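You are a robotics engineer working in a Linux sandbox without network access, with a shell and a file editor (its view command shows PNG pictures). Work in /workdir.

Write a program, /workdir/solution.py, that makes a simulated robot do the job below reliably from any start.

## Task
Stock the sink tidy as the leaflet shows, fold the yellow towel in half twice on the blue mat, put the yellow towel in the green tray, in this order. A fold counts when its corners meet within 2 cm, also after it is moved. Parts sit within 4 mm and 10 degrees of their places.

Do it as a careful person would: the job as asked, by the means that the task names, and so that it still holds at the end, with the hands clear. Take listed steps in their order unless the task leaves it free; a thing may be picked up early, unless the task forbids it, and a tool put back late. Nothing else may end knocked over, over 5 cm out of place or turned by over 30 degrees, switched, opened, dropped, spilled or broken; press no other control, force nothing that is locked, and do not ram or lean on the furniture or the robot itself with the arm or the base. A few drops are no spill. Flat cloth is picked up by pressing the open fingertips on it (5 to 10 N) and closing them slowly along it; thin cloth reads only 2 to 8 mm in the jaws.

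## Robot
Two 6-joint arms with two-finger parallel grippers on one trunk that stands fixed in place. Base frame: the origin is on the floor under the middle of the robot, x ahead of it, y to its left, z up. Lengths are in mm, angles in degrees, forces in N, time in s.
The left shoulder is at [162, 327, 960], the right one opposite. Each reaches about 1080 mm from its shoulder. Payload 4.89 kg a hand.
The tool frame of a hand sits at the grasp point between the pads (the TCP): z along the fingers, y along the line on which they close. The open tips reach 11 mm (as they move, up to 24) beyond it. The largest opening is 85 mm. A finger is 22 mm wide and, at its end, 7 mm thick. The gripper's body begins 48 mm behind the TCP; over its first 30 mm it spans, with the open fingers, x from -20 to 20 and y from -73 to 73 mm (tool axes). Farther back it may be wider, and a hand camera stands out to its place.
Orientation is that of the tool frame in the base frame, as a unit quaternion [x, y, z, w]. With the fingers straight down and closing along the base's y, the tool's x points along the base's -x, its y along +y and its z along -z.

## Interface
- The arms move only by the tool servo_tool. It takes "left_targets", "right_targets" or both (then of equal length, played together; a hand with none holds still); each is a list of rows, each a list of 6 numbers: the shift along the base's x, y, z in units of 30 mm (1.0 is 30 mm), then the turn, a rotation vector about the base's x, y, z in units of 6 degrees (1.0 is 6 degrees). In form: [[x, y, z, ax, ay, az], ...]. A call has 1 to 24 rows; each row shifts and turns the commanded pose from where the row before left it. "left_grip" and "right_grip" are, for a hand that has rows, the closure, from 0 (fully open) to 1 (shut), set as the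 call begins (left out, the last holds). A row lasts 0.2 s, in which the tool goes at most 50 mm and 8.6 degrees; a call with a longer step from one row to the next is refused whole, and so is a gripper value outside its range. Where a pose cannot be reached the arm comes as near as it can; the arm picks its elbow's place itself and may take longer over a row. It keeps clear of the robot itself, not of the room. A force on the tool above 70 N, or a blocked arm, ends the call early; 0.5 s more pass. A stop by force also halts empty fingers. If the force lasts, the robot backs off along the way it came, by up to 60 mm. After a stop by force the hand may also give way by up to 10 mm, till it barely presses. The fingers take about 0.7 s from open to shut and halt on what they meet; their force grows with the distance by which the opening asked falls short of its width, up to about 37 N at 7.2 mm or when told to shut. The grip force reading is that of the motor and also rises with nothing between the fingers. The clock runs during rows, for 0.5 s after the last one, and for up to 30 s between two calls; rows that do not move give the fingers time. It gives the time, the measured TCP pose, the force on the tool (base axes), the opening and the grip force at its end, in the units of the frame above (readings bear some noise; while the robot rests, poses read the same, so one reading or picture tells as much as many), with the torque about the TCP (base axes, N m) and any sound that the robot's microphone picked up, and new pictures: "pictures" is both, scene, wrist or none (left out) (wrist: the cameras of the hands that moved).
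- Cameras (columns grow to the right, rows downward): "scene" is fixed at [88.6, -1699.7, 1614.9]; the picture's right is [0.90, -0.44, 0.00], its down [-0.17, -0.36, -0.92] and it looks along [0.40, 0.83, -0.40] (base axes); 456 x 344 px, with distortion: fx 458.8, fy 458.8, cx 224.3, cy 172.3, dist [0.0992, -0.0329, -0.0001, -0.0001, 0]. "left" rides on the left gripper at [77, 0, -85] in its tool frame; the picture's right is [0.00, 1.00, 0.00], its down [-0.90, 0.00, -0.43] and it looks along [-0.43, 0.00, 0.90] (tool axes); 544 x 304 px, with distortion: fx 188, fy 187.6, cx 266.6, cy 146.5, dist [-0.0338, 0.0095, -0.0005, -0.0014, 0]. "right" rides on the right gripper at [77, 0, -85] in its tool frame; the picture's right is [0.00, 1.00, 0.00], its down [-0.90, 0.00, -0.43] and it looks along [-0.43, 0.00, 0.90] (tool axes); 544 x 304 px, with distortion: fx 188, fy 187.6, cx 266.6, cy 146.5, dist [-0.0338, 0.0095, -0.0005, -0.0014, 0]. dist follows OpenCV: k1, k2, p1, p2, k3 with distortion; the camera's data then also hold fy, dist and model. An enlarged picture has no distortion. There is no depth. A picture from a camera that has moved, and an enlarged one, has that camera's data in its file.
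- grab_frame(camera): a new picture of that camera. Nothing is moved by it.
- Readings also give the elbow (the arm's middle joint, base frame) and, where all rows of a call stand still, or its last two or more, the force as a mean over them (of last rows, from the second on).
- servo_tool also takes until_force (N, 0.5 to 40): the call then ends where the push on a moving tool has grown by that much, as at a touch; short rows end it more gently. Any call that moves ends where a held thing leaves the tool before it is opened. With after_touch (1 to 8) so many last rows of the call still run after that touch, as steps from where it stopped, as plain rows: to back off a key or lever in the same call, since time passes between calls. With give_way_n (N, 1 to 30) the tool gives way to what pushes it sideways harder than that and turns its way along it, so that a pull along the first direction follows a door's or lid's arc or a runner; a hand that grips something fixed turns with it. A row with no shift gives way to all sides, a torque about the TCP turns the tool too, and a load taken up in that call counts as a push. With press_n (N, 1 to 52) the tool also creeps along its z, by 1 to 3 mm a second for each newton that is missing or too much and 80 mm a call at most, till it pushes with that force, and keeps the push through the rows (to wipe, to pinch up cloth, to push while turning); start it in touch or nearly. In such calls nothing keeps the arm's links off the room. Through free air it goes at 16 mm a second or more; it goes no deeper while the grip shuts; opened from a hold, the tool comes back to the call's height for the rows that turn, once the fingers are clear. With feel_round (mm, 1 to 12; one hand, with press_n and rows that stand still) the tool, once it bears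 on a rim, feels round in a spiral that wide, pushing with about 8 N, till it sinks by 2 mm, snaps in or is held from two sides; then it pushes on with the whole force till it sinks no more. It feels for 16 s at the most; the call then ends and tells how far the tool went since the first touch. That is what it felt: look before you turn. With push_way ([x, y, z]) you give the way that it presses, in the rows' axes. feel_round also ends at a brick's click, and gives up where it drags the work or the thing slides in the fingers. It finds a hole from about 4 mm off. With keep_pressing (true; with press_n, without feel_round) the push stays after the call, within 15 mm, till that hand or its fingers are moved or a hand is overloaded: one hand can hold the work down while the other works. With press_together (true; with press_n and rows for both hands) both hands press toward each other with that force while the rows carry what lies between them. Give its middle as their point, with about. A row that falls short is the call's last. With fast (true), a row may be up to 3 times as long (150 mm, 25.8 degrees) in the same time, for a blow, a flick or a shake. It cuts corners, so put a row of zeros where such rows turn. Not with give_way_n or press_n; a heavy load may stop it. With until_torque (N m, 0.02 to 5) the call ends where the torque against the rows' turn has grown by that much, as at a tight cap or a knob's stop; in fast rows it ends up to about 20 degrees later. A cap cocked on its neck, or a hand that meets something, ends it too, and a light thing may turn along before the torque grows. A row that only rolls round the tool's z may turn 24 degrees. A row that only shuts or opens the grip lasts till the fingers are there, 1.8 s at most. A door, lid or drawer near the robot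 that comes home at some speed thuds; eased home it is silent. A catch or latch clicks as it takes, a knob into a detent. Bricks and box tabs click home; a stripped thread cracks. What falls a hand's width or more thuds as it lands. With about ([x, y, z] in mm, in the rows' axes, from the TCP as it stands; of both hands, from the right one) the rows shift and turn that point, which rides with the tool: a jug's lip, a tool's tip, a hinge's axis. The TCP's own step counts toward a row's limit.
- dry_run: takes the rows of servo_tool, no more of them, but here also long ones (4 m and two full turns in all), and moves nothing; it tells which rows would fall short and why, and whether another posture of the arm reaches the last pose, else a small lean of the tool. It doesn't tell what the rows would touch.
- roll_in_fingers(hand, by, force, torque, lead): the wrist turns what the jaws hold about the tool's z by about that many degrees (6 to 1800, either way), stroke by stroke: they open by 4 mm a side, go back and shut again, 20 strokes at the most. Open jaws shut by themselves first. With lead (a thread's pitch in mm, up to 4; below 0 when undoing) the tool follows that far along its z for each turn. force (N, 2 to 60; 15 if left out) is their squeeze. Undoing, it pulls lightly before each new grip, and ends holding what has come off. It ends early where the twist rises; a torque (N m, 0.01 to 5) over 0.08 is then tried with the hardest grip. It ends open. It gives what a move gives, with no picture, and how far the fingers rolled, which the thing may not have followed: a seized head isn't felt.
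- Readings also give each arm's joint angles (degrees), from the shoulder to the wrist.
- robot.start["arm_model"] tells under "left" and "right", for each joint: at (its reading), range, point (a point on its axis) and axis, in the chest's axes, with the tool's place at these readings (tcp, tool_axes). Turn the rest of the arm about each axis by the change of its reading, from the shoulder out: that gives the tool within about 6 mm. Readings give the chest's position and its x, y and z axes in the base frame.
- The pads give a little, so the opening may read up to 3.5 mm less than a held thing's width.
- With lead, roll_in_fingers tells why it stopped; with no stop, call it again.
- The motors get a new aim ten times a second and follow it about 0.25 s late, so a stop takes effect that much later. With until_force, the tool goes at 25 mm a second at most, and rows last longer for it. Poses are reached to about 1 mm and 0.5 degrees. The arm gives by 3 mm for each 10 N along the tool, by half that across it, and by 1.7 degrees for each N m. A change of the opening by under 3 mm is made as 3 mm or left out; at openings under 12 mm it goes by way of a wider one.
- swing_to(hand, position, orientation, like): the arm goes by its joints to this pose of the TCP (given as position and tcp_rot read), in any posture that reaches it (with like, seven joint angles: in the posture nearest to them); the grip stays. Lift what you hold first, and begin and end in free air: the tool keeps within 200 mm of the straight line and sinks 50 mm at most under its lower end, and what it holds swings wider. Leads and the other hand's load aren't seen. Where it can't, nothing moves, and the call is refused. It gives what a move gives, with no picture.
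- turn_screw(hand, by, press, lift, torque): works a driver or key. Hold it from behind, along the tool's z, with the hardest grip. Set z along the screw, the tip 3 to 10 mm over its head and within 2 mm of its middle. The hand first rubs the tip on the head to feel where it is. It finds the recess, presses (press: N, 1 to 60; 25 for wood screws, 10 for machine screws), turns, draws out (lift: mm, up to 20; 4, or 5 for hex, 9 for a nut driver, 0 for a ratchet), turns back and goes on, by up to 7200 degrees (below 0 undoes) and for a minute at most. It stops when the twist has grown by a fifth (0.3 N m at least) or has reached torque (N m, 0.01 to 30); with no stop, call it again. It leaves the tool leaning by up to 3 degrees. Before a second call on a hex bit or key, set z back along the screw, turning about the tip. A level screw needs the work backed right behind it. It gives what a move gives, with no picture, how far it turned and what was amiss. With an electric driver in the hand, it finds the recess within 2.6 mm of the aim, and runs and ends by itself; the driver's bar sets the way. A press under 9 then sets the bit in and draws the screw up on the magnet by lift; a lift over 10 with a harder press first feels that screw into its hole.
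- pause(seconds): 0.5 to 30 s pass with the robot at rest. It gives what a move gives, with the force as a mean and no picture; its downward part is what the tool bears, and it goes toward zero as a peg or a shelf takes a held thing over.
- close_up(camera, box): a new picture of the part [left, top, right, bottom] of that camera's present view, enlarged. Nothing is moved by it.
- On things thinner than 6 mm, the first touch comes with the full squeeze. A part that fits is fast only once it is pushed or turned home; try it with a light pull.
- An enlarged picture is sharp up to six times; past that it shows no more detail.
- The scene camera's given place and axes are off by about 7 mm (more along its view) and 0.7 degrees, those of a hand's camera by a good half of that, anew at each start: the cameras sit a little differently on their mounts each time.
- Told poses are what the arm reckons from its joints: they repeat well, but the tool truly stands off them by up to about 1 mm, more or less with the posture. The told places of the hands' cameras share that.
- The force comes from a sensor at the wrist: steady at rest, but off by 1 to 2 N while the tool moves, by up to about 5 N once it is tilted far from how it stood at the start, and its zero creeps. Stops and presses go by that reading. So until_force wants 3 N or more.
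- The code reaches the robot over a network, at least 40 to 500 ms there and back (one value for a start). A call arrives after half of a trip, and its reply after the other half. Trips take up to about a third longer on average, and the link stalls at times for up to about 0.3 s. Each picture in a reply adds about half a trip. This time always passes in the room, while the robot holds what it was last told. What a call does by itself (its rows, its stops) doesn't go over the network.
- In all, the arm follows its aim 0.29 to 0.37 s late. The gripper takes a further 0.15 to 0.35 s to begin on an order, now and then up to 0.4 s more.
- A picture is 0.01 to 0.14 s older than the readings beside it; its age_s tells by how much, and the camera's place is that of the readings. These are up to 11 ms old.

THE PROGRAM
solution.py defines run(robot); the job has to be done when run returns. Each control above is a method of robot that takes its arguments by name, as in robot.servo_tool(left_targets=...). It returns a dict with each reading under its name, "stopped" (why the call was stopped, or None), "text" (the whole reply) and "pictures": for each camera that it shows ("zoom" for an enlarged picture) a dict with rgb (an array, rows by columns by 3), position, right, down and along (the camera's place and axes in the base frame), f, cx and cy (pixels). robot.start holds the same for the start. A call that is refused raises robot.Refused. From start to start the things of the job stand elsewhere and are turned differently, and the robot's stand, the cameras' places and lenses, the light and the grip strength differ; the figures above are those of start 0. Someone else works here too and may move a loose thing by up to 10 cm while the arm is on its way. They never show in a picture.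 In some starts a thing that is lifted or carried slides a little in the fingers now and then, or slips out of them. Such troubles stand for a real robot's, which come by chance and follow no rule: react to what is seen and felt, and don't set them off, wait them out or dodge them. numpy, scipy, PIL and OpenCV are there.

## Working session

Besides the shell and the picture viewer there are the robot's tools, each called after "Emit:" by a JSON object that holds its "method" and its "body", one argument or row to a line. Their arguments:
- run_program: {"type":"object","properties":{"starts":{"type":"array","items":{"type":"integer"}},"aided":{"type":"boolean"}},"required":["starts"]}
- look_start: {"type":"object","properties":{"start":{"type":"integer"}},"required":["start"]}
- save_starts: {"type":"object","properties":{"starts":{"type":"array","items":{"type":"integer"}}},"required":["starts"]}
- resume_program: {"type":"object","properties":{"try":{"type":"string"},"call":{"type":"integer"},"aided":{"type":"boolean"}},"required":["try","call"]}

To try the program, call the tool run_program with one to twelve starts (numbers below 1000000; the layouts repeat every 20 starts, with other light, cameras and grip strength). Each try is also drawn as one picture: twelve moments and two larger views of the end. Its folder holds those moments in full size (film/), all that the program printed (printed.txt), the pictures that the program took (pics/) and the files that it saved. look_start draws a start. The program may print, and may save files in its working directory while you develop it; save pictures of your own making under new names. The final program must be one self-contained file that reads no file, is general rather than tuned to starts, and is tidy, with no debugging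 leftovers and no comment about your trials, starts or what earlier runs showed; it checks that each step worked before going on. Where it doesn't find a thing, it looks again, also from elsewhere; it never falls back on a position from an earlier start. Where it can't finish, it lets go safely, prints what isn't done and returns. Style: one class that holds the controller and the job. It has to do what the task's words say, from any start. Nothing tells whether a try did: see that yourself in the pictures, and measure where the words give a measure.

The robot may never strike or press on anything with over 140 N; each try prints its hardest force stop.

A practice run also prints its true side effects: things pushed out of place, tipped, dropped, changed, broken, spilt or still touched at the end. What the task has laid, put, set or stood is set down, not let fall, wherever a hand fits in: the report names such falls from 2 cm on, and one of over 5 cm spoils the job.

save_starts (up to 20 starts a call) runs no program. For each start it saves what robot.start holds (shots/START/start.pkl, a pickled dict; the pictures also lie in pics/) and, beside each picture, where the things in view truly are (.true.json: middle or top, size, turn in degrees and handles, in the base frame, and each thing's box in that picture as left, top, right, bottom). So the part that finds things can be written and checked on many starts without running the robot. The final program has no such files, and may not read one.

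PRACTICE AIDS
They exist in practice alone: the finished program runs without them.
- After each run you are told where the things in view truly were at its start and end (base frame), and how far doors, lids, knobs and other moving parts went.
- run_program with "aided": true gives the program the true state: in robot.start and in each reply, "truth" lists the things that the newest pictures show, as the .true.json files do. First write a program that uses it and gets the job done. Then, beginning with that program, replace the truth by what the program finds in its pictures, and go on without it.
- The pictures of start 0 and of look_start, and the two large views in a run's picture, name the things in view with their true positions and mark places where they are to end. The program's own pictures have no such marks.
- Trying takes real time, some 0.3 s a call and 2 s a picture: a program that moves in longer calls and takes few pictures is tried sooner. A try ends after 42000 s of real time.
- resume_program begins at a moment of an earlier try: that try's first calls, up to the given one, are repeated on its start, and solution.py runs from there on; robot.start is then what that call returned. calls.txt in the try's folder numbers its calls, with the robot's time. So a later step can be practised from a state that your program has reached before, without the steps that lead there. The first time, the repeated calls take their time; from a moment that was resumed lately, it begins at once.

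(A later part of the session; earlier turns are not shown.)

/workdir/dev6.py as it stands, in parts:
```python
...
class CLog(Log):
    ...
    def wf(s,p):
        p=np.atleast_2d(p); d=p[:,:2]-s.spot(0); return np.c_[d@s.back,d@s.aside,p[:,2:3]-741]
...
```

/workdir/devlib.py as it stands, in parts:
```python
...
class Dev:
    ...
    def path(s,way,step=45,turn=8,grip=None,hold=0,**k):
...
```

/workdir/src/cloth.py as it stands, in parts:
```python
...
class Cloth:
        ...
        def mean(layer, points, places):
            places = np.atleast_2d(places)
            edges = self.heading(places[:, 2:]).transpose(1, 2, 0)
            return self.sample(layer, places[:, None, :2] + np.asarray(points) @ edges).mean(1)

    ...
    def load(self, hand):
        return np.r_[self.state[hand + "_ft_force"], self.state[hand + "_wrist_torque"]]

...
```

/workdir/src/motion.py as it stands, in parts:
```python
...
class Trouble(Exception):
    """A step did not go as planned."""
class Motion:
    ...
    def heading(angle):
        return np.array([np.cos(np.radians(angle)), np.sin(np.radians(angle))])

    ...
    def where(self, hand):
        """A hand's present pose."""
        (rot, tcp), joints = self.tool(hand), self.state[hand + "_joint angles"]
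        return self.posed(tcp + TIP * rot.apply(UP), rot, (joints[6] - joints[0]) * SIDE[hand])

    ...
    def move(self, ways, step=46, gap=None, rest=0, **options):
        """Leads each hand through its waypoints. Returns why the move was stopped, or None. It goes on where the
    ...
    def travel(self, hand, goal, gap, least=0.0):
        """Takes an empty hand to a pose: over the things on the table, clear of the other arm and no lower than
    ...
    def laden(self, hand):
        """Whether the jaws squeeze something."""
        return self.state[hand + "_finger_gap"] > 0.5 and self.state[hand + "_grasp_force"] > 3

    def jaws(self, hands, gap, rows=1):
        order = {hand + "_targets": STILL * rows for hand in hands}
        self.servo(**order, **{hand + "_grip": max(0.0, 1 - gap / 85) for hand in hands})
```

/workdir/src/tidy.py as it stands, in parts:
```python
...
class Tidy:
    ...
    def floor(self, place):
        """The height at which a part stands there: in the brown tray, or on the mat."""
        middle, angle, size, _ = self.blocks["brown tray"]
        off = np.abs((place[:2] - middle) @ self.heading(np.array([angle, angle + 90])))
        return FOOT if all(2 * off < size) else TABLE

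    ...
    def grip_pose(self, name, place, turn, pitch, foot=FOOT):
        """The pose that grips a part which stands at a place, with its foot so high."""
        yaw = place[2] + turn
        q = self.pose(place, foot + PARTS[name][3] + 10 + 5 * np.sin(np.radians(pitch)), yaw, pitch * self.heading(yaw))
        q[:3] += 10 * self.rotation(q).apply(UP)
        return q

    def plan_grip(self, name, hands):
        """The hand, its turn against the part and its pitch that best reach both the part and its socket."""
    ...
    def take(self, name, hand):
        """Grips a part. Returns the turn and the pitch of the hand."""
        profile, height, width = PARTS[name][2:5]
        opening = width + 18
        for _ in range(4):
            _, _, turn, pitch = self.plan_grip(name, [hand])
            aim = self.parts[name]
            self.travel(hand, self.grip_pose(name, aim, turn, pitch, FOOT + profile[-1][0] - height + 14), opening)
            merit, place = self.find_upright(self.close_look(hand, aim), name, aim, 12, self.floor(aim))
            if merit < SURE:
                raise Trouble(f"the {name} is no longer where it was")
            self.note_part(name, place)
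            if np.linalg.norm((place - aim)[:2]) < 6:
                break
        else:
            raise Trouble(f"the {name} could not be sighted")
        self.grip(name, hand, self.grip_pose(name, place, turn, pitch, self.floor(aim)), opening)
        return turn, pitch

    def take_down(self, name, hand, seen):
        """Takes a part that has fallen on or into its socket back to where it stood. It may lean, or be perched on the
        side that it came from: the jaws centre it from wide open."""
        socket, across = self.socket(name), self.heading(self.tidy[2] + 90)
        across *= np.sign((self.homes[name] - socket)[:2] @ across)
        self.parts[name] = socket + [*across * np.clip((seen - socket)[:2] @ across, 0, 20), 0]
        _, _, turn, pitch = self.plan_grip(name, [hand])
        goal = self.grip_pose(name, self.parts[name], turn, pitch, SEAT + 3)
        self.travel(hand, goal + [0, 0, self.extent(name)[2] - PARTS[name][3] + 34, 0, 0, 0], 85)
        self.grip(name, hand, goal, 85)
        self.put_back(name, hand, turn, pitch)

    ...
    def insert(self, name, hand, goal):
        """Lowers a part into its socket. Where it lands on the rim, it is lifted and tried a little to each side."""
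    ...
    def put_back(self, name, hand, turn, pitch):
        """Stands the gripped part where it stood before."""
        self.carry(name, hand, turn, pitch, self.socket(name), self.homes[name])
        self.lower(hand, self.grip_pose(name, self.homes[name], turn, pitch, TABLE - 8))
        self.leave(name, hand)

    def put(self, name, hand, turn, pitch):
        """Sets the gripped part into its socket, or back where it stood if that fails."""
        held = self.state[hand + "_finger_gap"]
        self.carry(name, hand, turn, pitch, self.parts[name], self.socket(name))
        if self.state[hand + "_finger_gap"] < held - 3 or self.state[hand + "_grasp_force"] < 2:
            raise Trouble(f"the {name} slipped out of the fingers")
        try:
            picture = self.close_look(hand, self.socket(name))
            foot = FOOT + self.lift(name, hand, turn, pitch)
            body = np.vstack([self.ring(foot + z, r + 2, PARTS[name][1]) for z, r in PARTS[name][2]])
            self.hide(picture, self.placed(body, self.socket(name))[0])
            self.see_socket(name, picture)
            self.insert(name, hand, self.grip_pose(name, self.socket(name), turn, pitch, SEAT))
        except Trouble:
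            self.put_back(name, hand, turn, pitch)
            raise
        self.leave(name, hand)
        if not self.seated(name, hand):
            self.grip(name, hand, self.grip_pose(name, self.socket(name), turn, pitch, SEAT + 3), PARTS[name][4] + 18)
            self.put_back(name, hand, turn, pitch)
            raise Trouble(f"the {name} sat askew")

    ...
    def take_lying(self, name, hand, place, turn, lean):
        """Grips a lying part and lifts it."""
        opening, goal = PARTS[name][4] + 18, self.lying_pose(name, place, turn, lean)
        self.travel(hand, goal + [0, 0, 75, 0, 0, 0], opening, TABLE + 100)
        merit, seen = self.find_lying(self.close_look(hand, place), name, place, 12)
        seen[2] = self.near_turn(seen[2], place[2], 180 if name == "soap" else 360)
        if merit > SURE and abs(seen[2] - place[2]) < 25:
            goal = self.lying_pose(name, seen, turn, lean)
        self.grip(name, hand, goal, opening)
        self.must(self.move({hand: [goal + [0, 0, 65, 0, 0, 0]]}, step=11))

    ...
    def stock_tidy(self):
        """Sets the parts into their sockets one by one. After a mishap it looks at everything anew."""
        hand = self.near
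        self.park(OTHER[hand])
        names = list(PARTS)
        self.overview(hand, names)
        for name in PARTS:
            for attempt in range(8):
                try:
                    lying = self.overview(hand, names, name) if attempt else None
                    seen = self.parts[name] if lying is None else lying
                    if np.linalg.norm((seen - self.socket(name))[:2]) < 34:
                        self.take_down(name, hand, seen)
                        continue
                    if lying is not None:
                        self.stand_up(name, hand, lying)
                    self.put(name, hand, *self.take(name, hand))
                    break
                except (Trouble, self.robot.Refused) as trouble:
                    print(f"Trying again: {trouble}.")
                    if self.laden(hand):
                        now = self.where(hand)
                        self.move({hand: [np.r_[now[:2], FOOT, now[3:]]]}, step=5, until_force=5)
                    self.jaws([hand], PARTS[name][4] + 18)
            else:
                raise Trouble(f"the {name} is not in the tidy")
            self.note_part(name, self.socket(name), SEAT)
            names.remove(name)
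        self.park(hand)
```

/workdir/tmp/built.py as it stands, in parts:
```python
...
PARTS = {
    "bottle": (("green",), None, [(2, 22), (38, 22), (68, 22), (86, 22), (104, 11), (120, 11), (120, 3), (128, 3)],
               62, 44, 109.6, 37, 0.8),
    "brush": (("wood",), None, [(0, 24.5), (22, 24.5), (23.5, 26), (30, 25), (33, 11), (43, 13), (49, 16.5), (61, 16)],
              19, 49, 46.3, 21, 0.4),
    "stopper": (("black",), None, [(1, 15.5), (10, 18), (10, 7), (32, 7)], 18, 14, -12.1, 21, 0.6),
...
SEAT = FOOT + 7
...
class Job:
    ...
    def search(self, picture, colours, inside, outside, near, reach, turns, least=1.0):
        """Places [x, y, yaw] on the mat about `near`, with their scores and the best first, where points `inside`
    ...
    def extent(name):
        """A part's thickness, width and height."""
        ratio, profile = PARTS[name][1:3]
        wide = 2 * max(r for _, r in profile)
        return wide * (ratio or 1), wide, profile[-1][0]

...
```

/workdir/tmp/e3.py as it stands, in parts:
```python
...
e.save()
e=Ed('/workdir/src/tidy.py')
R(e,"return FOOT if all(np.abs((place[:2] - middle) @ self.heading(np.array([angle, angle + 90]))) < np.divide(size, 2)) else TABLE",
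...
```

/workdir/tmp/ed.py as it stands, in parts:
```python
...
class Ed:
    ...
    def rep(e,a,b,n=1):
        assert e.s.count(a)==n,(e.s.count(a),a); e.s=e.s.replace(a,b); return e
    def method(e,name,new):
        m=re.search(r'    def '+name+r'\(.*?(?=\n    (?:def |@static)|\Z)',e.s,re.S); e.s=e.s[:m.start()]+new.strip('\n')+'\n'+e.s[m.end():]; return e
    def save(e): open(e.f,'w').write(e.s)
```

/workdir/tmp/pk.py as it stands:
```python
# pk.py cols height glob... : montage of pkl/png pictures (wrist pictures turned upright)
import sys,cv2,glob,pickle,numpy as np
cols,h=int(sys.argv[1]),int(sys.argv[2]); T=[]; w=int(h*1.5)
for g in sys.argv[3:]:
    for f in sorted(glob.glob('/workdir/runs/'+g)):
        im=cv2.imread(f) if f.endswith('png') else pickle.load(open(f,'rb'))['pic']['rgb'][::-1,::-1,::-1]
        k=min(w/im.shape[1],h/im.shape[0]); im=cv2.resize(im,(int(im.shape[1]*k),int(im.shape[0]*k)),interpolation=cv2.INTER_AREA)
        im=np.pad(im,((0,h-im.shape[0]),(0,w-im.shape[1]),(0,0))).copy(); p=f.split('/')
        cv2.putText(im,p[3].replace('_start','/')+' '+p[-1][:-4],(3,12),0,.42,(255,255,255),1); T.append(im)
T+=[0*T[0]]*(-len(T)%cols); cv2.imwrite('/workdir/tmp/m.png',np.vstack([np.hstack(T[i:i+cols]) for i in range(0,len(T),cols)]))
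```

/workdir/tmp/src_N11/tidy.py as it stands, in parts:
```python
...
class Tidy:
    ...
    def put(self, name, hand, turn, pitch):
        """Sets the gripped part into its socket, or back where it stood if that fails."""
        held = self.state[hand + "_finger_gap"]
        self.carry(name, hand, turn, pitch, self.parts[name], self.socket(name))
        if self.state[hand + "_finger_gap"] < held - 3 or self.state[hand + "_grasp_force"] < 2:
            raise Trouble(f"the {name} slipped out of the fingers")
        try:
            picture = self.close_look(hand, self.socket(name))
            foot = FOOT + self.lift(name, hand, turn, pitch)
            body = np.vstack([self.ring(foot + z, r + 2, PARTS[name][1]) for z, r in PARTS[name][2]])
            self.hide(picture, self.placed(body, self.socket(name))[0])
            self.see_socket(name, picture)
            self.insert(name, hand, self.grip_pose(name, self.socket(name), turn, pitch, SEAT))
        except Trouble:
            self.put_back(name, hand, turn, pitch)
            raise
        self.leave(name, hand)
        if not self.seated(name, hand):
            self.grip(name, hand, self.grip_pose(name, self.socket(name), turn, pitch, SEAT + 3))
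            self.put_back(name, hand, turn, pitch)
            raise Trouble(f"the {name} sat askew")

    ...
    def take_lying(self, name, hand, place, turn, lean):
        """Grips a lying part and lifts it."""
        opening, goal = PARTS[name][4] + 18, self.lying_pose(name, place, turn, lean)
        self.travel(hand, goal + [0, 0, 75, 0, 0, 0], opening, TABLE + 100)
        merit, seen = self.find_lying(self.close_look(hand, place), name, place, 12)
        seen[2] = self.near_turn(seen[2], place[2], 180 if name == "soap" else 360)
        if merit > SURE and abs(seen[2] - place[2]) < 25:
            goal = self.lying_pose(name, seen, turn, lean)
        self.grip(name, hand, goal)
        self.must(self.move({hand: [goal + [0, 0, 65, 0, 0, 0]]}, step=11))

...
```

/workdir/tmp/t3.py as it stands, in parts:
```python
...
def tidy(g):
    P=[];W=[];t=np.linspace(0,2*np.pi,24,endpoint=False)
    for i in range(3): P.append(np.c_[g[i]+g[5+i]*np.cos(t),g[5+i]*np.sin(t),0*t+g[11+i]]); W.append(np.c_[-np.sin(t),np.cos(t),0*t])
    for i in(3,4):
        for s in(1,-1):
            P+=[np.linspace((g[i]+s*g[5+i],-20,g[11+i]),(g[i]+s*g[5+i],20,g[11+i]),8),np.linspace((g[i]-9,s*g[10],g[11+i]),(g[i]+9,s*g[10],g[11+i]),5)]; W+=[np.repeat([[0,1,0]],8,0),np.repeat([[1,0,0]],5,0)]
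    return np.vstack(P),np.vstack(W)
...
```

View /workdir/tmp/m.png

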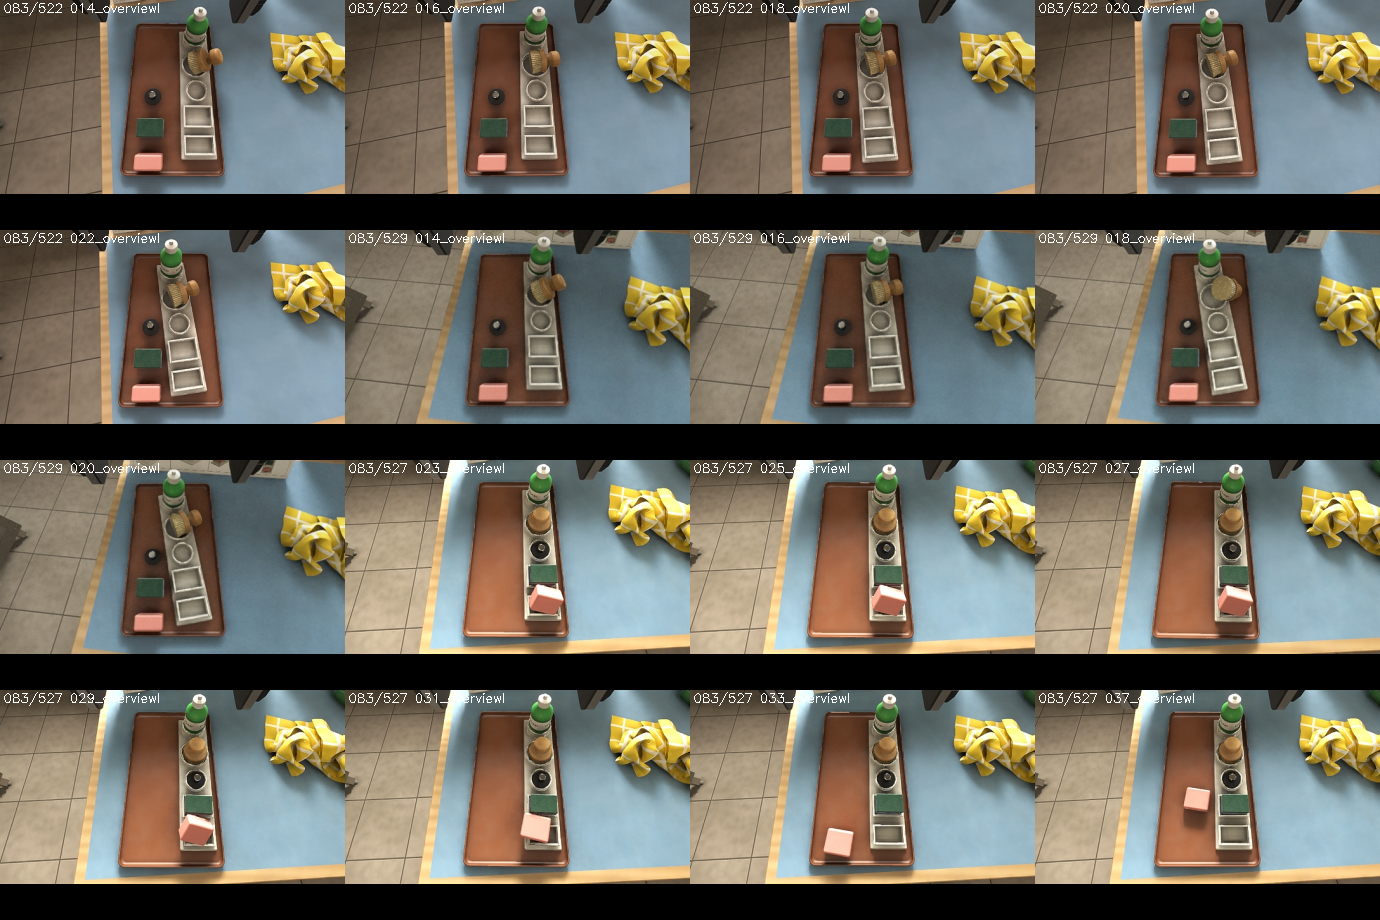

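```bash
cd /workdir; python3 - <<'E'
import sys; sys.path.insert(0,'tmp')
from ed import Ed
e=Ed('src/tidy.py')
e.method('take_down','''    def take_down(self, name, hand, seen, lies):
        """Takes a part that has fallen on or into its socket back to where it stood, in whatever way the jaws catch it
        from wide open. Unless it lies, it can only be off towards the side that it came from."""
        socket, across = self.socket(name), self.heading(self.tidy[2] + 90)
        across *= np.sign((self.homes[name] - socket)[:2] @ across)
        self.parts[name] = socket + [*across * np.clip((seen - socket)[:2] @ across, -20 * lies, 20), 0]
        _, _, turn, pitch = self.plan_grip(name, [hand])
        goal = self.grip_pose(name, self.parts[name], turn, pitch, SEAT + 3)
        self.travel(hand, goal + [0, 0, self.extent(name)[2] - PARTS[name][3] + 34, 0, 0, 0], 85)
        self.reach_round(name, hand, goal, 85)
        self.jaws([hand], 12, rows=7)
        if not self.laden(hand):
            raise Trouble(f"the {name} was not gripped")
        self.put_back(name, hand, turn, pitch)
''')
e.method('grip','''    def reach_round(self, name, hand, goal, opening):
        """Lowers the open fingers beside a part, as far as they go."""
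        self.blocks.pop(name, None)
        self.move({hand: [np.r_[goal[:2], self.where(hand)[2] - 8, goal[3:]]]}, gap=opening)
        if self.move({hand: [goal]}, step=5, until_force=8):
            self.move({hand: [self.where(hand) + [0, 0, 3, 0, 0, 0]]})
            if self.where(hand)[2] > goal[2] + 24:
                raise Trouble(f"the fingers do not get beside the {name}")

    def grip(self, name, hand, goal):
        """Shuts the fingers on a part, at this pose or as near to it as they get."""
        width = PARTS[name][4]
        self.reach_round(name, hand, goal, width + 18)
        self.jaws([hand], width - (12 if name == "block" else 7), rows=7)
        if self.state[hand + "_finger_gap"] > width + 4 or not self.laden(hand):
            raise Trouble(f"the {name} was not gripped")
''')
e.rep("self.floor(aim)), opening)","self.floor(aim)))",1)
e.rep("SEAT + 3), PARTS[name][4] + 18)","SEAT + 3))",1)
e.rep("self.grip(name, hand, goal, opening)","self.grip(name, hand, goal)",1)
e.rep("self.take_down(name, hand, seen)","self.take_down(name, hand, seen, lying is not None)",1)
e.save()
E
sed -n '/def laden/,/^$/p;/def jaws/,/^$/p' src/motion.py; sed -n '/def leave/,/^$/p' src/tidy.py; cat tmp/dr.py; python3 tmp/dr.py 083 | cut -c1-220
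```

```text
    def laden(self, hand):
        """Whether the jaws squeeze something."""
        return self.state[hand + "_finger_gap"] > 0.5 and self.state[hand + "_grasp_force"] > 3

    def jaws(self, hands, gap, rows=1):
        order = {hand + "_targets": STILL * rows for hand in hands}
        self.servo(**order, **{hand + "_grip": max(0.0, 1 - gap / 85) for hand in hands})
    def leave(self, name, hand):
        """Lets a standing part go, and lifts the fingers over it."""
        profile, height, width = PARTS[name][2:5]
        self.jaws([hand], width + 10)
        self.move({hand: [self.where(hand) + [0, 0, profile[-1][0] - height + 16, 0, 0, 0]]}, step=25, rest=1)

import sys,glob,re,ast,numpy as np
def arr(l): return np.array(ast.literal_eval(re.search(r'(\[\[.*?\]\])',l)[1]),float)
for run in sys.argv[1:]:
  for d in sorted(glob.glob(f'runs/{run}*')):
    L=open(d+'/log.txt').read().split('\n')
    k=[i for i,l in enumerate(L) if l.startswith('SHOT')]
    if not k: continue
    i=k[0]; b=[l for l in L[:i] if l.startswith('SHEET')][-1]; q=arr([l for l in L[:i] if l.startswith('QUAD')][-1]); B=arr(b); A=arr(L[i])
    m=re.search(r'\] ([0-9.]+) (\[.*?\]) t',L[i]); H=ast.literal_eval(m[2]); T={int(a):ast.literal_eval(v) for a,v in re.findall(r"'\w', (\d), (\[.*?\])",L[i])}
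    mv=[ast.literal_eval(re.search(r"\{'\w': (\[.*?\])",l)[1]) for l in L[i-5:i] if 'mv scoop' in l]
    sw=np.linalg.norm(np.subtract(mv[1][:2],mv[0][:2])) if len(mv)>1 else 0
    f=lambda x:' '.join(f'{v:4.0f}' for v in x)
    print(d[5:8],d[-3:],'c0',f(B[0]),'c3-c0',f(B[3]-B[0]),'| moved c0',f(A[0]-B[0]),'c3',f(A[3]-B[3]),'| hand',f(np.subtract(H,B[0])[:2]),'sweep',round(sw),'| tool',f(T.get(0,[0]*3)),f(T.get(3,[0]*3)),m[1],'flaw',q[2,2],'shoves',len([l for l in L[:i] if l.startswith('QUAD jut')])-1)
083 512 c0  -46  151  -16 c3-c0    2  -12    3 | moved c0    2  -10   50 c3   -2   -3   45 | hand   16  -22 sweep 2 | tool   12    1  -16   15   -1  -11 2.3 flaw 15.0 shoves 0
083 513 c0  -45  148   -5 c3-c0    1   -7    3 | moved c0    7  -11   38 c3    5   -5   35 | hand   20  -20 sweep 7 | tool   11    0  -14   12    0  -13 2.2 flaw 8.0 shoves 0
083 514 c0  -44  151  -11 c3-c0   -1  -10    2 | moved c0    6  -10   47 c3    4   -4   44 | hand   18  -23 sweep 7 | tool   10    0  -19   13   -1  -16 2.4 flaw 12.0 shoves 0
083 515 c0  -45  148  -16 c3-c0    1  -11   14 | moved c0    4  -11   53 c3    6    0   40 | hand   20  -26 sweep 7 | tool   13    1  -22   10    0  -22 2.8 flaw 11.0 shoves 0
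083 516 c0  -41  147   -1 c3-c0    0  -17    1 | moved c0   17   -9   39 c3    8    2   36 | hand   20  -27 sweep 12 | tool    0    1  -23   10    0  -19 2.9 flaw 7.0 shoves 0
083 517 c0  -46  148  -18 c3-c0    1  -10    5 | moved c0    4   -9   56 c3    4   -1   50 | hand   14  -25 sweep 0 | tool    6    0  -23    6    0  -20 2.8 flaw 29.0 shoves 0
083 518 c0  -44  152   -8 c3-c0   -1  -13    0 | moved c0    8   -9   46 c3    6    1   46 | hand   15  -27 sweep 3 | tool    4    1  -23    8   -1  -21 2.8 flaw 21.0 shoves 0
083 519 c0  -45  148   -5 c3-c0    4  -12    3 | moved c0    8  -11   42 c3    5   -3   36 | hand   22  -25 sweep 10 | tool   12    0  -21   11    0  -16 2.8 flaw 4.0 shoves 0
083 522 c0  -49  146  -12 c3-c0    4  -10    5 | moved c0    6  -10   48 c3    4   -3   42 | hand   20  -23 sweep 4 | tool   11    0  -19   10   -1  -16 2.8 flaw 9.0 shoves 0
083 523 c0  -41  147   -5 c3-c0    3  -11    3 | moved c0   15   -7   42 c3   12    0   38 | hand   18  -24 sweep 8 | tool    3    0  -22    1    1  -18 2.9 flaw 5.0 shoves 0
083 527 c0  -47  148  -19 c3-c0    2  -14    4 | moved c0    4  -11   57 c3    2    1   53 | hand   17  -27 sweep 2 | tool    9    1  -23   10    0  -21 2.8 flaw 21.0 shoves 0
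083 529 c0  -45  149  -11 c3-c0    1  -12    6 | moved c0    5   -9   45 c3    4   -2   37 | hand   18  -21 sweep 6 | tool   11    1  -17   12    0  -12 2.9 flaw 11.0 shoves 0
```

```bash
cd /workdir; for s in 516 529; do echo == $s; awk '/mv land/{n++} n>=1' runs/083_start$s/log.txt | grep -v "^   mount\|^ pic" | sed -n 1,34p | cut -c1-210; done; sed -n 7,36p dev6.py | cut -c1-200; sed -n 67,84p dev6.py | cut -c1-240
```

```text
== 516
== 529
    def wf(s,p):
        p=np.atleast_2d(p); d=p[:,:2]-s.spot(0); return np.c_[d@s.back,d@s.aside,p[:,2:3]-741]
    def corners(s):
        t=[t for t in s.truth or [] if t['name']=='yellow towel']
        if t: s.C=np.array(t[0]['own_corners']); s.op=t[0]['lies_open']; return s.C
    def peek(s,tag,p=None,half=230):
        if p is None: im=s.robot.grab_frame(camera='scene')['pictures']['scene']
        else:
            S=s.robot.start['pictures'].get('scene') or s.robot.grab_frame(camera='scene')['pictures']['scene']; u=s.project(S,np.array(p,float)); r=half*S['f']/np.linalg.norm(np.array(p)-S['position'
            b=np.clip([u[0]-r,u[1]-r,u[0]+r,u[1]+r],0,[455,343,455,343]); im=s.robot.close_up(camera='scene',box=[int(x) for x in b])['pictures']['zoom']
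        s.k+=1; cv2.imwrite(f'{s.k:03d}_{tag}.png',im['rgb'][:,:,::-1]); c=s.corners()
        if c is not None: s.say('PEEK',tag,I(s.wf(c)),s.op)
        return c
    def intool(s,h,c):
        q=s.where(h); return I(s.rotation(q).inv().apply(c-q[:3]))
    def find_corners(s,p,m,half):
        r=super().find_corners(p,m,half); c=s.corners(); o=[]
        for sc,pl in r[:3]:
            if c is None: o.append((round(float(sc),2),)); continue
            d=np.linalg.norm(c[:,:2]-pl[:2],axis=1); i=d.argmin(); o.append((round(float(sc),2),f'c{i}',round(d[i]),int(c[i,2]-741),I(pl[2:]-s.bearing(s.back))))
        s.say('CORN',sys._getframe(1).f_code.co_name,o,'c2',c is not None and I(s.wf(c[2])[0])); return r
    def servo(s,**o):
        r=super().servo(**o)
        if 'press_n' in o:
            L=sys._getframe(2).f_locals
            s.say('   press',r['t'],[R1([s.where(h)[2]-TABLE,s.where(h)[4:]@L['grips'][h][1],r[h+'_finger_gap'],r[h+'_ft_force'][2],L['imbalance'](h)]) for h in L['grips']] if 'imbalance' in L else ''
        return r
    def pinch(s,grips,stages):
        r=super().pinch(grips,stages); s.say('PINCH',stages,{h[0]:(I(s.wf(s.where(h))[0]),I(s.where(h)[3:]),s.state[h+'_finger_gap']) for h in grips},'t',s.state['t'],'call',s.calls); return r
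    def held(s,c,hands): return [(h[0],int(i),s.intool(h,c[i])) for h in hands for i in range(4) if np.linalg.norm(c[i]-s.where(h)[:3])<45]
    def shot(s,tag,h):
        rot,tcp=s.tool(h); z=Sight.look(s,h,rot.apply([(55,80,60),(55,-80,60),(-10,70,-15),(-10,-70,-15)])+tcp)
        s.k+=1; cv2.imwrite(f'{s.k:03d}_{tag}.png',z['rgb'][::-1,::-1,::-1]); c=s.corners()
        s.say('SHOT',tag,c is not None and I(s.wf(c)),c is not None and s.held(c,[h]),s.state[h+'_finger_gap'],I(s.wf(s.where(h))[0]),'t',s.state['t'],'call',s.calls)
    def scoop(s,hand,*a):
        r=super().scoop(hand,*a)
        if r: s.shot('scoop',hand)
        return r
    def back_out(s,hand,*a):
        s.shot('miss',hand); return super().back_out(hand,*a)
    def lay_off(s):
        s.peek('layoff'); s.say('LAYOFF',traceback.format_exc()[-200:].replace('\n',' ')); return super().lay_off()
    def find_brink(s,p):
        o=s.spot(0); super().find_brink(p); s.say('BRINK',R1(o),R1(s.spot(0)),round(s.bearing(s.back),1),round(float(s.ct),2))
    def find_quad(s,*a,**k):
        r=super().find_quad(*a,**k); s.say('QUAD',sys._getframe(1).f_code.co_name,[I([*s.wf(p)[0],min(r[2][k],99)]) for k,p in r[1].items()]); return r
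    def find_lane(s,*c):
        super().find_lane(*c); s.say('LANE',I(s.spot(140)))
```

```bash
cd /workdir; n=$(grep -n "^SHOT" runs/083_start516/log.txt | head -1 | cut -d: -f1); sed -n "$((n-16)),$((n+26))p" runs/083_start516/log.txt | cut -c1-200; cat tmp/ce.py
```

```text
  mv follow 288.6 {'l': [651, -128, 795, 103, 5, -23], 'r': [708, -369, 795, -78, 0, 0]} [('l', [84, 135]), ('r', [60, 242])] ap 96 err [0.8, 0.3] gap [2.9, 2.3] 
  mv follow 290.6 {'l': [611, -137, 753, 103, 5, -23], 'r': [668, -378, 753, -78, 0, 0]} [('l', [62, 129]), ('r', [43, 271])] ap 94 err [0.6, 0.3] gap [2.9, 2.3] 
  jaws 28 [(27.9, 0.0), (28.3, 0.0)]
  mv follow 295.1 {'l': [572, -145, 830, 103, 5, -23], 'r': [629, -386, 830, -78, 0, 0]} [('l', [62, 122]), ('r', [41, 316])] ap 96 err [0.5, 0.5] gap [27.9, 28.3] 
  mv travel 299.0 {'l': [430, 470, 1090, 0, 0, 0]} [('l', [138, 121])] ap 96 err [0.3] gap [27.6, 28.3] 
  mv travel 301.2 {'r': [679, -217, 1000, -90, 0, 0]} [('r', [85, 198])] ap 407 err [0.8] gap [27.9, 85.2] 
 pic 044_find_quadr call 167
SHEET find_quad [[-41, 147, -1], [17, -142, 5], [25, -144, 20], [-41, 130, 0]] 0.52 d12,d03 17 17 spread 299 t 301.2 call 167
QUAD jut_out [[157, 188, 1], [223, -106, 2], [-45, 143, 7], [21, -150, 8]]
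  mv travel 304.6 {'r': [430, -470, 1090, 0, 0, 0]} [('r', [289, 197])] ap 333 err [1.0] gap [27.9, 85.2] 
  mv travel 308.7 {'l': [574, -117, 809, 13, 12, -51]} [('l', [60, 337])] ap 332 err [0.6] gap [55.6, 85.2] 
  mv scoop 311.3 {'l': [590, -152, 729, 13, 12, -51]} [('l', [-13, 287])] ap 360 err [1.0] gap [55.6, 85.2] 
  mv scoop 313.4 {'l': [602, -152, 766, 13, 12, -51]} [('l', [-13, 286])] ap 363 err [1.0] gap [55.6, 85.2] 
  mv scoop 314.9 {'l': [600, -146, 766, 13, 12, -51]} [('l', [21, 287])] ap 372 err [0.5] gap [37.6, 85.2] 
  mv scoop 316.5 {'l': [599, -139, 766, 13, 12, -51]} [('l', [25, 291])] ap 374 err [1.0] gap [18.9, 85.2] 
  mv scoop 318.4 {'l': [599, -139, 766, 13, 12, -51]} [('l', [29, 297])] ap 376 err [0.5] gap [2.9, 85.2] 
SHOT scoop [[-24, 138, 38], [17, -142, 5], [25, -144, 20], [-33, 132, 36]] [('l', 0, [0, 1, -23]), ('l', 3, [10, 0, -19])] 2.9 [-21, 120, 24] t 318.4 call 175
  mv travel 322.1 {'r': [761, -95, 821, 13, 0, -2]} [('r', [57, 142])] ap 82 err [0.5] gap [2.9, 50.4] 
 pic 046_fold_twicer call 177
END fold_twice r ([156, 191], 2) []
  mv travel 323.5 {'r': [760, -92, 791, 13, 0, -2]} [('r', [38, 142])] ap 65 err [0.9] gap [2.9, 50.4] 
  mv pinch 325.0 {'r': [760, -92, 759, 13, 0, -2]} [('r', [34, 146])] ap 53 err [0.6] gap [2.9, 50.4] 
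  mv pinch 326.2 {'r': [760, -92, 741, 13, 0, -2]} [('r', [25, 150])] ap 48 err [0.9] gap [2.9, 50.4] 
   press 327.5 [[-2.2, 2.0, 50.8, 12.3, -0.3]]
   press 329.0 [[-0.5, 2.2, 39.6, 9.6, -0.5]]
   press 330.6 [[0.9, 2.8, 27.2, 9.5, -0.2]]
   press 332.5 [[1.3, 4.6, 15.6, 9.0, -0.3]]
   press 334.4 [[1.2, 7.0, 6.8, 11.2, 0.1]]
  mv pinch 335.7 {'r': [766, -113, 745, 13, 2, -7]} [('r', [44, 152])] ap 54 err [3.8] gap [2.9, 6.4] 
PINCH (2, 50) {'r': ([147, 145, 0], [13, 2, -7], 6.4)} t 335.7 call 186
  mv follow 340.2 {'l': [635, -337, 797, 13, 7, -10], 'r': [805, -287, 797, 13, -8, -1]} [('l', [23, 26]), ('r', [37, 97])] ap 13 err [0.9, 2.8] gap [2.9, 6.4] 
  mv follow 342.2 {'l': [644, -383, 753, 12, 12, -16], 'r': [815, -331, 753, 12, -4, 0]} [('l', [38, 19]), ('r', [61, 126])] ap 20 err [2.0, 0.5] gap [2.9, 6.4] 
  jaws 28 [(27.6, 0.1), (27.6, 0.1)]
  mv follow 347.8 {'l': [654, -430, 850, 12, 18, -26], 'r': [825, -377, 830, 12, 0, 0]} [('l', [30, 13]), ('r', [25, 146])] ap 28 err [3.0, 1.7] gap [27.6, 27.6] 
PEEK landed [[30, -163, 7], [22, -150, 0], [24, -155, 1], [29, -168, 7]] 0.27
  mv travel 353.2 {'l': [430, 470, 1090, 0, 0, 0]} [('l', [84, 14])] ap 52 err [0.7] gap [27.6, 27.6] 
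  mv travel 356.8 {'r': [710, -287, 1000, -90, 0, 0]} [('r', [68, 147])] ap 432 err [0.5] gap [27.6, 85.2] 
 pic 048_find_quadr call 194
SHEET find_quad [[30, -163, 7], [22, -150, 0], [24, -155, 1], [29, -168, 7]] 0.27 d12,d03 5 5 spread 21 t 356.8 call 194
QUAD jut_out [[191, 28, 5], [230, -121, 3], [-14, -25, 5], [28, -171, 3]]
  mv travel 359.3 {'r': [820, -352, 788, -90, -6, 0]} [('r', [65, 125])] ap 431 err [0.8] gap [27.6, 70.5] 
  mv shove 360.9 {'r': [820, -352, 738, -90, -6, 0]} [('r', [49, 127])] ap 460 err [0.7] gap [27.6, 70.5] 
   press 364.2 
# offsets of c0,c2,c3 from c1 in the towel's own frame, on the mat and in the tray
import sys,glob,re,ast,numpy as np
def arr(l): return np.array(ast.literal_eval(re.search(r'(\[\[.*?\]\])',l)[1]),float)
R=[]
for run in sys.argv[1:]:
  for d in sorted(glob.glob(f'runs/{run}*')):
    L=open(d+'/log.txt').read().split('\n')
    k=[i for i,l in enumerate(L) if l.startswith('SHEET find_quad') and int(re.search(r'spread (\d+)',l)[1])<60]
    dn=[i for i,l in enumerate(L) if l.startswith('PEEK put_in_tray_down')]
    if not k or not dn: continue
    m=arr(L[k[0]]); q=arr(L[k[0]+1])[:,:2]; u=q[1]-q[3]; u2=q[0]-q[1]; a=np.array([u2[1],-u2[0]])/np.linalg.norm(u2); A=np.array([a,[-a[1],a[0]]])
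    M=np.c_[(m-m[1])[:,:2]@A.T,(m-m[1])[:,2]]
    e=[l for l in L[dn[0]+1:] if l.startswith(('SHEET find_quad','PEEK layoff'))]
    t=arr(e[0]); import pickle; D=pickle.load(open(sorted(glob.glob(d+'/[0-9]*.pkl'))[-1],'rb'))['me']
    ang=np.radians(D['blocks']['green tray'][1]); w=np.array([np.cos(ang),np.sin(ang)]); a=np.array([w@D['back'],w@D['aside']]); a*=np.sign(a[0]); A=np.array([a,[-a[1],a[0]]])
    T=np.c_[(t-t[1])[:,:2]@A.T,(t-t[1])[:,2]]; h=arr(L[dn[0]]); H=np.c_[(h-h[1])[:,:2]@A.T,(h-h[1])[:,2]]
    f=lambda X:' '.join(f'{x:4.0f}' for x in X[[0,3,2]].ravel()); sp=lambda X:max(np.linalg.norm(p-q) for p in X for q in X)
    print(d[5:8],d[-3:],'mat',f(M),f'({sp(M):2.0f})','| held',f(H)[:29],'| tray',f(T),f'({sp(T):2.0f})'); R.append((d,M,H,T))
import pickle; pickle.dump(R,open('tmp/ce.pkl','wb'))
```

```bash
cd /workdir; python3 tmp/pk.py 4 230 '083_start512/*landed.png' '083_start529/*landed.png' '083_start516/*landed.png' '083_start515/*landed.png'; cp tmp/m.png tmp/m1.png; python3 - <<'E'
import glob,cv2,numpy as np
T=[]
for s in (512,513,529,522,514,519,527,518,517,515,523,516):
    f=sorted(glob.glob(f'/workdir/runs/083_start{s}/*_scoop.png'))[0]; im=cv2.resize(cv2.imread(f),(345,230)); cv2.putText(im,str(s),(3,12),0,.45,(255,255,255),1); T.append(im)
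cv2.imwrite('/workdir/tmp/m.png',np.vstack([np.hstack(T[i:i+4]) for i in (0,4,8)]+[cv2.imread('/workdir/tmp/m1.png')]))
E
```

```text
(no output)
```

View /workdir/tmp/m.png

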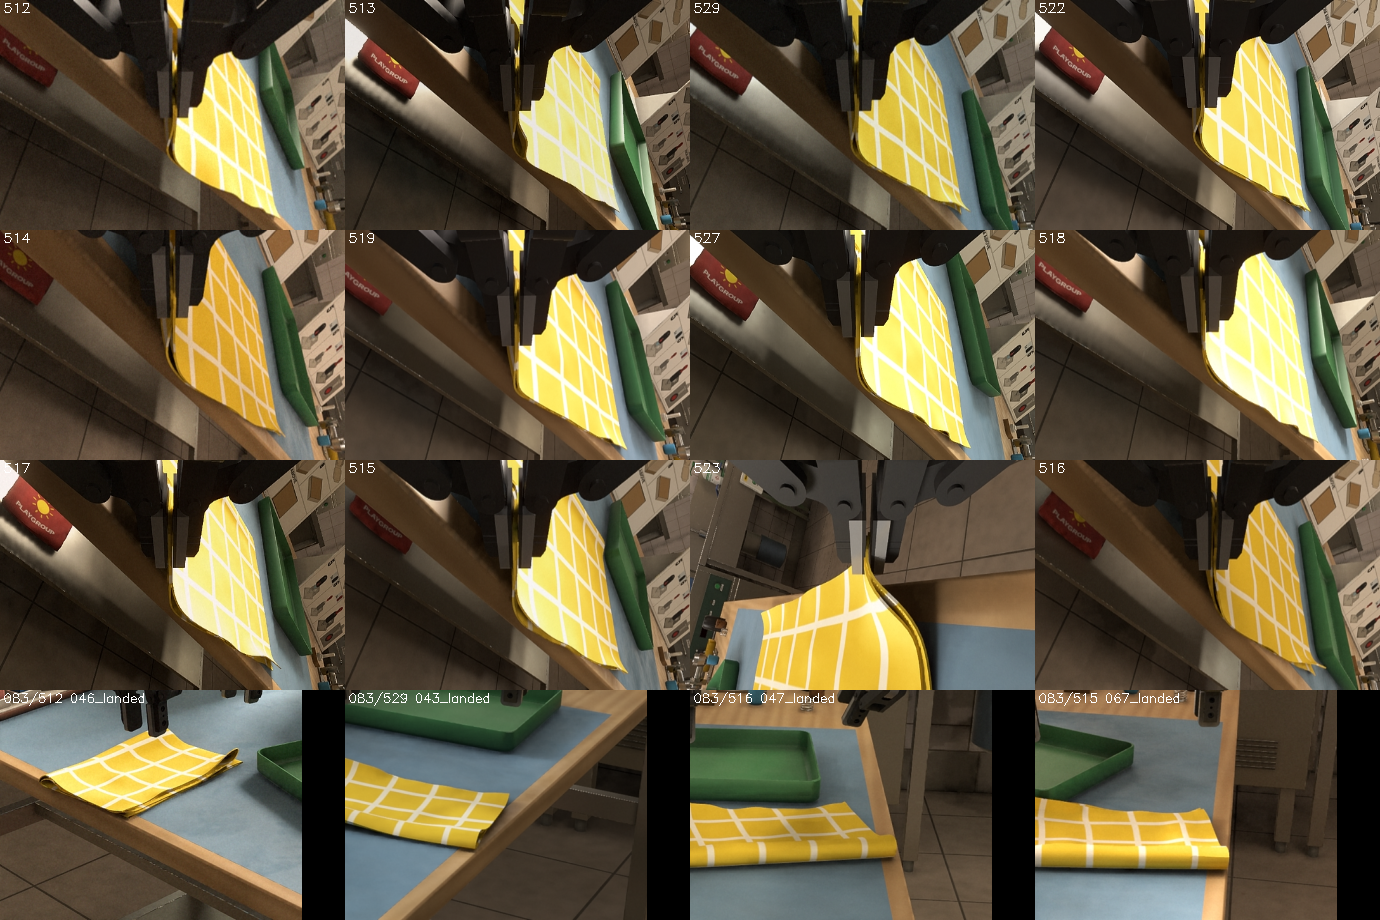

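```bash
cd /workdir; cat > tmp/dec.py <<'E'
import sys,glob,re,ast,pickle,numpy as np
def arr(l): return np.array(ast.literal_eval(re.search(r'(\[\[.*?\]\])',l)[1]),float)
R=[]
for run in sys.argv[1:]:
  for d in sorted(glob.glob(f'runs/{run}*')):
   try:
    L=open(d+'/log.txt').read().split('\n')
    i=[i for i,l in enumerate(L) if l.startswith('SHOT scoop')][0]; B=arr([l for l in L[:i] if l.startswith('SHEET')][-1]); q=arr([l for l in L[:i] if l.startswith('QUAD')][-1]); A=arr(L[i])
    T={int(a):ast.literal_eval(v) for a,v in re.findall(r"'\w', (\d), (\[.*?\])",L[i])}; h=re.search(r"\('(\w)'",L[i])[1]
    k=[j for j,l in enumerate(L) if l.startswith('PEEK landed')][0]; F=arr(L[k])
    mv=[ast.literal_eval(re.search(r"(\{.*?\})",l)[1]) for l in L[i:k] if 'mv follow' in l][-2]
    D=pickle.load(open(sorted(glob.glob(d+'/*fold_twice*.pkl'))[0],'rb'))['me']; o=D['origin']+D['lane']*D['aside']; wf=lambda p:np.array([(p[:2]-o)@D['back'],(p[:2]-o)@D['aside']])
    H=wf(np.array(mv[h],float)); ed=q[1,:2]-q[3,:2]; a=ed/np.linalg.norm(ed); M=np.array([a,[-a[1],a[0]]])
    sk=[ast.literal_eval(re.search(r"(\{.*?\})",l)[1])[h] for l in L[:i] if 'mv scoop' in l][-1]
    f=lambda x:' '.join(f'{v:4.0f}' for v in x); r=lambda v:M@np.asarray(v,float)[:2]
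    rear=[l for l in L[i:k] if l.startswith('PINCH')][-1]
    print(d[5:8],d[-3:],'c0-c1',f(r(F[0]-F[1])),'c3',f(r(F[3]-F[1])),'|est-c1',f(r(q[3]-B[1])),'c2-c1',f(r(B[2]-B[1])),f([B[2,2]]),'|c1mv',f(r(F[1]-B[1])),'|H-est',f(r(H-q[3,:2])),'|c0-H',f(r(F[0,:2]-H)),'|tool',f([T[0][0],T[0][2],T[3][2]]),'lean',f(mv[h][4:]),'yaw',sk[3],mv[h][3],'W',round(np.linalg.norm(B[0,:2]-B[1,:2])))
    R.append(np.r_[r(F[0]-F[1]),r(F[3]-F[1]),r(q[3]-B[1]),r(B[2]-B[1]),r(F[1]-B[1]),r(H-q[3,:2]),r(F[0,:2]-H),T[0][0],T[0][2]])
   except Exception as e: print(d,repr(e)[:60])
R=np.array(R); print('mean',np.round(R.mean(0),1)); print('std ',np.round(R.std(0),1))
E
python3 tmp/dec.py 083; python3 tmp/dec.py 076;  python3 tmp/dec.py 075
```

```text
083 512 c0-c1   -6    6 c3   -5    3 |est-c1   -1    0 c2-c1   -2   -1    8 |c1mv    3    3 |H-est    8   24 |c0-H  -10  -16 |tool   12  -16  -11 lean    0    0 yaw 7 7 W 295
083 513 c0-c1   -7    6 c3   -4    1 |est-c1   -8    0 c2-c1   -4   -0    5 |c1mv    0    3 |H-est    8   24 |c0-H   -7  -15 |tool   11  -14  -13 lean    0    0 yaw 10 9 W 295
083 514 c0-c1   -3   -3 c3   -3   -4 |est-c1   -1   -3 c2-c1   -2   -3   10 |c1mv    2   -1 |H-est    8   24 |c0-H   -8  -25 |tool   10  -19  -16 lean    0    0 yaw 11 11 W 294
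083 515 c0-c1    0  -10 c3    3  -14 |est-c1   -0   -6 c2-c1    1   -4   12 |c1mv    2   -2 |H-est    9   25 |c0-H   -7  -31 |tool   13  -22  -22 lean    0    0 yaw 11 11 W 294
083 516 c0-c1    5  -14 c3    3  -19 |est-c1    2   -9 c2-c1    7   -4   20 |c1mv    3   -9 |H-est    8   24 |c0-H   -2  -39 |tool    0  -23  -19 lean   12  -16 yaw 13 12 W 295
083 517 c0-c1    1   -7 c3    4  -10 |est-c1    1   -3 c2-c1    1   -1   13 |c1mv    4   -6 |H-est    9   23 |c0-H   -6  -32 |tool    6  -23  -20 lean    0    0 yaw 12 12 W 294
083 518 c0-c1   -3   -6 c3   -2   -9 |est-c1   -7   -4 c2-c1   -7   -3    5 |c1mv    3   -8 |H-est    8   24 |c0-H   -2  -33 |tool    4  -23  -21 lean    0    0 yaw 98 98 W 296
083 519 c0-c1   -1   -2 c3    2   -4 |est-c1   -1   -1 c2-c1   -1   -2    7 |c1mv    1    1 |H-est    8   23 |c0-H   -7  -24 |tool   12  -21  -16 lean    0    0 yaw 11 10 W 296
083 522 c0-c1   -5    7 c3   -0    4 |est-c1   -1   -1 c2-c1   -0   -2   10 |c1mv    2   -0 |H-est    8   24 |c0-H  -10  -16 |tool   11  -19  -16 lean    0    0 yaw 11 11 W 295
083 523 c0-c1    7   -9 c3    7  -11 |est-c1   -6   -5 c2-c1   -2   -5   12 |c1mv   -0   -6 |H-est    9   24 |c0-H    4  -34 |tool    3  -22  -18 lean    0    0 yaw -70 -90 W 293
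083 527 c0-c1   -3   -4 c3   -2   -7 |est-c1   -4   -3 c2-c1   -3   -1    7 |c1mv    5   -8 |H-est    8   24 |c0-H   -3  -32 |tool    9  -23  -21 lean    3   -3 yaw 12 11 W 295
083 529 c0-c1   -7    7 c3   -4    6 |est-c1   -2    1 c2-c1    3   -3   13 |c1mv    1    2 |H-est    9   25 |c0-H  -13  -17 |tool   11  -17  -12 lean    0    0 yaw 11 11 W 295
mean [ -1.8  -2.3  -0.   -5.4  -2.2  -2.8  -0.8  -2.4   2.2  -2.7   8.4  23.9
  -5.8 -26.2   8.5 -20.2]
std  [4.2 7.2 3.7 7.4 3.1 2.8 3.4 1.3 1.3 4.2 0.4 0.5 4.2 8.1 4.  3. ]
076 460 c0-c1    3   -8 c3    5  -11 |est-c1    1   -2 c2-c1    1   -1   11 |c1mv    3   -5 |H-est   12   22 |c0-H   -6  -32 |tool   16  -22  -19 lean    3   -3 yaw 11 11 W 295
076 471 c0-c1    7   -6 c3    7   -8 |est-c1   -2   -7 c2-c1   -2   -4    7 |c1mv    2   -7 |H-est   11   23 |c0-H   -0  -29 |tool    3  -27  -25 lean    3   -3 yaw 12 12 W 295
076 472 c0-c1    4  -16 c3    5  -18 |est-c1   -3   -9 c2-c1   -2   -4    9 |c1mv    2   -4 |H-est   10   23 |c0-H   -2  -34 |tool    7  -27  -26 lean    0    0 yaw 12 12 W 294
076 475 c0-c1    8  -13 c3   -2  -16 |est-c1   -8   -7 c2-c1   -5   -4    4 |c1mv    3   -4 |H-est   11   23 |c0-H    8  -33 |tool  -17  -23  -22 lean    0    0 yaw 11 10 W 297
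runs/076_start482 IndexError('list index out of range')
076 484 c0-c1    2  -11 c3    4  -16 |est-c1   -6   -4 c2-c1    4   -2   17 |c1mv    1   -3 |H-est   11   23 |c0-H   -2  -33 |tool    0  -26  -25 lean    5   -6 yaw 11 11 W 295
076 485 c0-c1    8  -12 c3    8   -6 |est-c1    0   -3 c2-c1   17   -0   20 |c1mv   -2   -1 |H-est   11   23 |c0-H   -6  -32 |tool    7  -26  -10 lean    9  -13 yaw 11 11 W 297
076 486 c0-c1    0   -3 c3    0   -4 |est-c1   -6   -4 c2-c1   -4   -4    7 |c1mv    2  -13 |H-est   10   23 |c0-H   -2  -35 |tool   -1  -22  -18 lean    0    0 yaw -81 -80 W 296
076 487 c0-c1   -1   -3 c3    2   -6 |est-c1   -5   -1 c2-c1   -2   -1    9 |c1mv    4   -5 |H-est   11   23 |c0-H   -2  -30 |tool    6  -20  -19 lean    3   -3 yaw 12 12 W 295
076 488 c0-c1    4   -8 c3    7  -11 |est-c1   -0   -2 c2-c1    1   -1   12 |c1mv    2   -2 |H-est   11   23 |c0-H   -5  -32 |tool   12  -21  -20 lean    3   -3 yaw 11 11 W 293
076 489 c0-c1    4  -13 c3   13  -23 |est-c1    1   -5 c2-c1   -1   -2    8 |c1mv    2   -9 |H-est   12   23 |c0-H   -7  -40 |tool    4  -28  -20 lean    0    0 yaw 10 10 W 295
076 499 c0-c1    7   -6 c3   10   -8 |est-c1   -2   -2 c2-c1   -1   -2    6 |c1mv    1   -3 |H-est   11   23 |c0-H   -0  -31 |tool    9  -21  -22 lean    0    0 yaw 11 11 W 296
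mean [  4.1  -8.8   5.4 -11.4  -2.8  -4.1   0.5  -2.2   1.9  -4.9  11.1  23.2
  -2.2 -32.8   4.2 -23.9]
std  [2.8 4.1 4.  5.7 3.  2.3 5.7 1.4 1.5 3.1 0.4 0.3 4.1 2.7 8.2 2.8]
runs/075_start460 IndexError('list index out of range')
075 461 c0-c1   -3   -3 c3    2   -4 |est-c1   -1    1 c2-c1    7    2   13 |c1mv    3   -4 |H-est   10   25 |c0-H   -9  -32 |tool   13  -21  -18 lean    0    0 yaw 11 11 W 295
075 463 c0-c1    5   -2 c3    7   -5 |est-c1   -7   -7 c2-c1    3   -4   19 |c1mv    2  -14 |H-est   11   24 |c0-H    2  -33 |tool   12  -24  -23 lean    0    0 yaw -68 -87 W 295
075 470 c0-c1    3   -7 c3    4   -8 |est-c1   -2   -6 c2-c1    1   -5   11 |c1mv    4   -9 |H-est   11   25 |c0-H   -1  -36 |tool   -1  -26  -23 lean    5   -6 yaw 12 12 W 295
075 471 c0-c1   19   -5 c3   22   -8 |est-c1   -1   -6 c2-c1   -1   -4   10 |c1mv   -2   -3 |H-est   10   24 |c0-H    9  -26 |tool    7  -29  -18 lean    3   -3 yaw 12 12 W 294
075 472 c0-c1    0  -14 c3    2  -16 |est-c1   -3   -6 c2-c1   -3   -3    4 |c1mv    5   -2 |H-est   11   24 |c0-H   -3  -34 |tool    4  -26  -25 lean    0    0 yaw 11 11 W 294
075 473 c0-c1   -2    4 c3    0   -3 |est-c1    2    4 c2-c1    1    2   14 |c1mv    1    6 |H-est   11   24 |c0-H  -14  -18 |tool   17  -18  -18 lean    0    0 yaw 11 10 W 295
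075 474 c0-c1    4    2 c3    7   -1 |est-c1   -6    1 c2-c1   -3   -1    8 |c1mv    2   -7 |H-est   11   24 |c0-H    1  -31 |tool    1  -20  -18 lean    0    0 yaw 11 11 W 295
075 475 c0-c1    5    2 c3   -1    2 |est-c1   -6   -1 c2-c1   35   11    3 |c1mv   -7   -3 |H-est   11   25 |c0-H   -6  -25 |tool   -4  -20  -16 lean    0    0 yaw 7 9 W 293
075 476 c0-c1   -7    1 c3   -6   -3 |est-c1   -9    1 c2-c1   -7   -4    4 |c1mv    6  -14 |H-est   11   25 |c0-H   -3  -38 |tool    1  -20  -15 lean   12  -16 yaw 10 10 W 297
075 477 c0-c1   -1   -7 c3   -1  -10 |est-c1   -6   -3 c2-c1    3    3   13 |c1mv    4   -3 |H-est   10   25 |c0-H   -2  -31 |tool    3  -22  -21 lean    0    0 yaw 11 11 W 295
075 478 c0-c1    2   -9 c3    3   -9 |est-c1   -3   -7 c2-c1    1   -3   15 |c1mv    1   -5 |H-est   10   25 |c0-H   -3  -32 |tool   -2  -26  -23 lean    0    0 yaw -80 -79 W 295
mean [  2.4  -3.3   3.7  -5.9  -3.9  -2.6   3.5  -0.7   1.7  -5.3  10.6  24.6
  -2.6 -30.6   4.6 -22.9]
std  [ 6.4  5.4  6.7  4.6  3.   3.7 10.6  4.4  3.3  5.5  0.4  0.4  5.6  5.4
  6.5  3.3]
```

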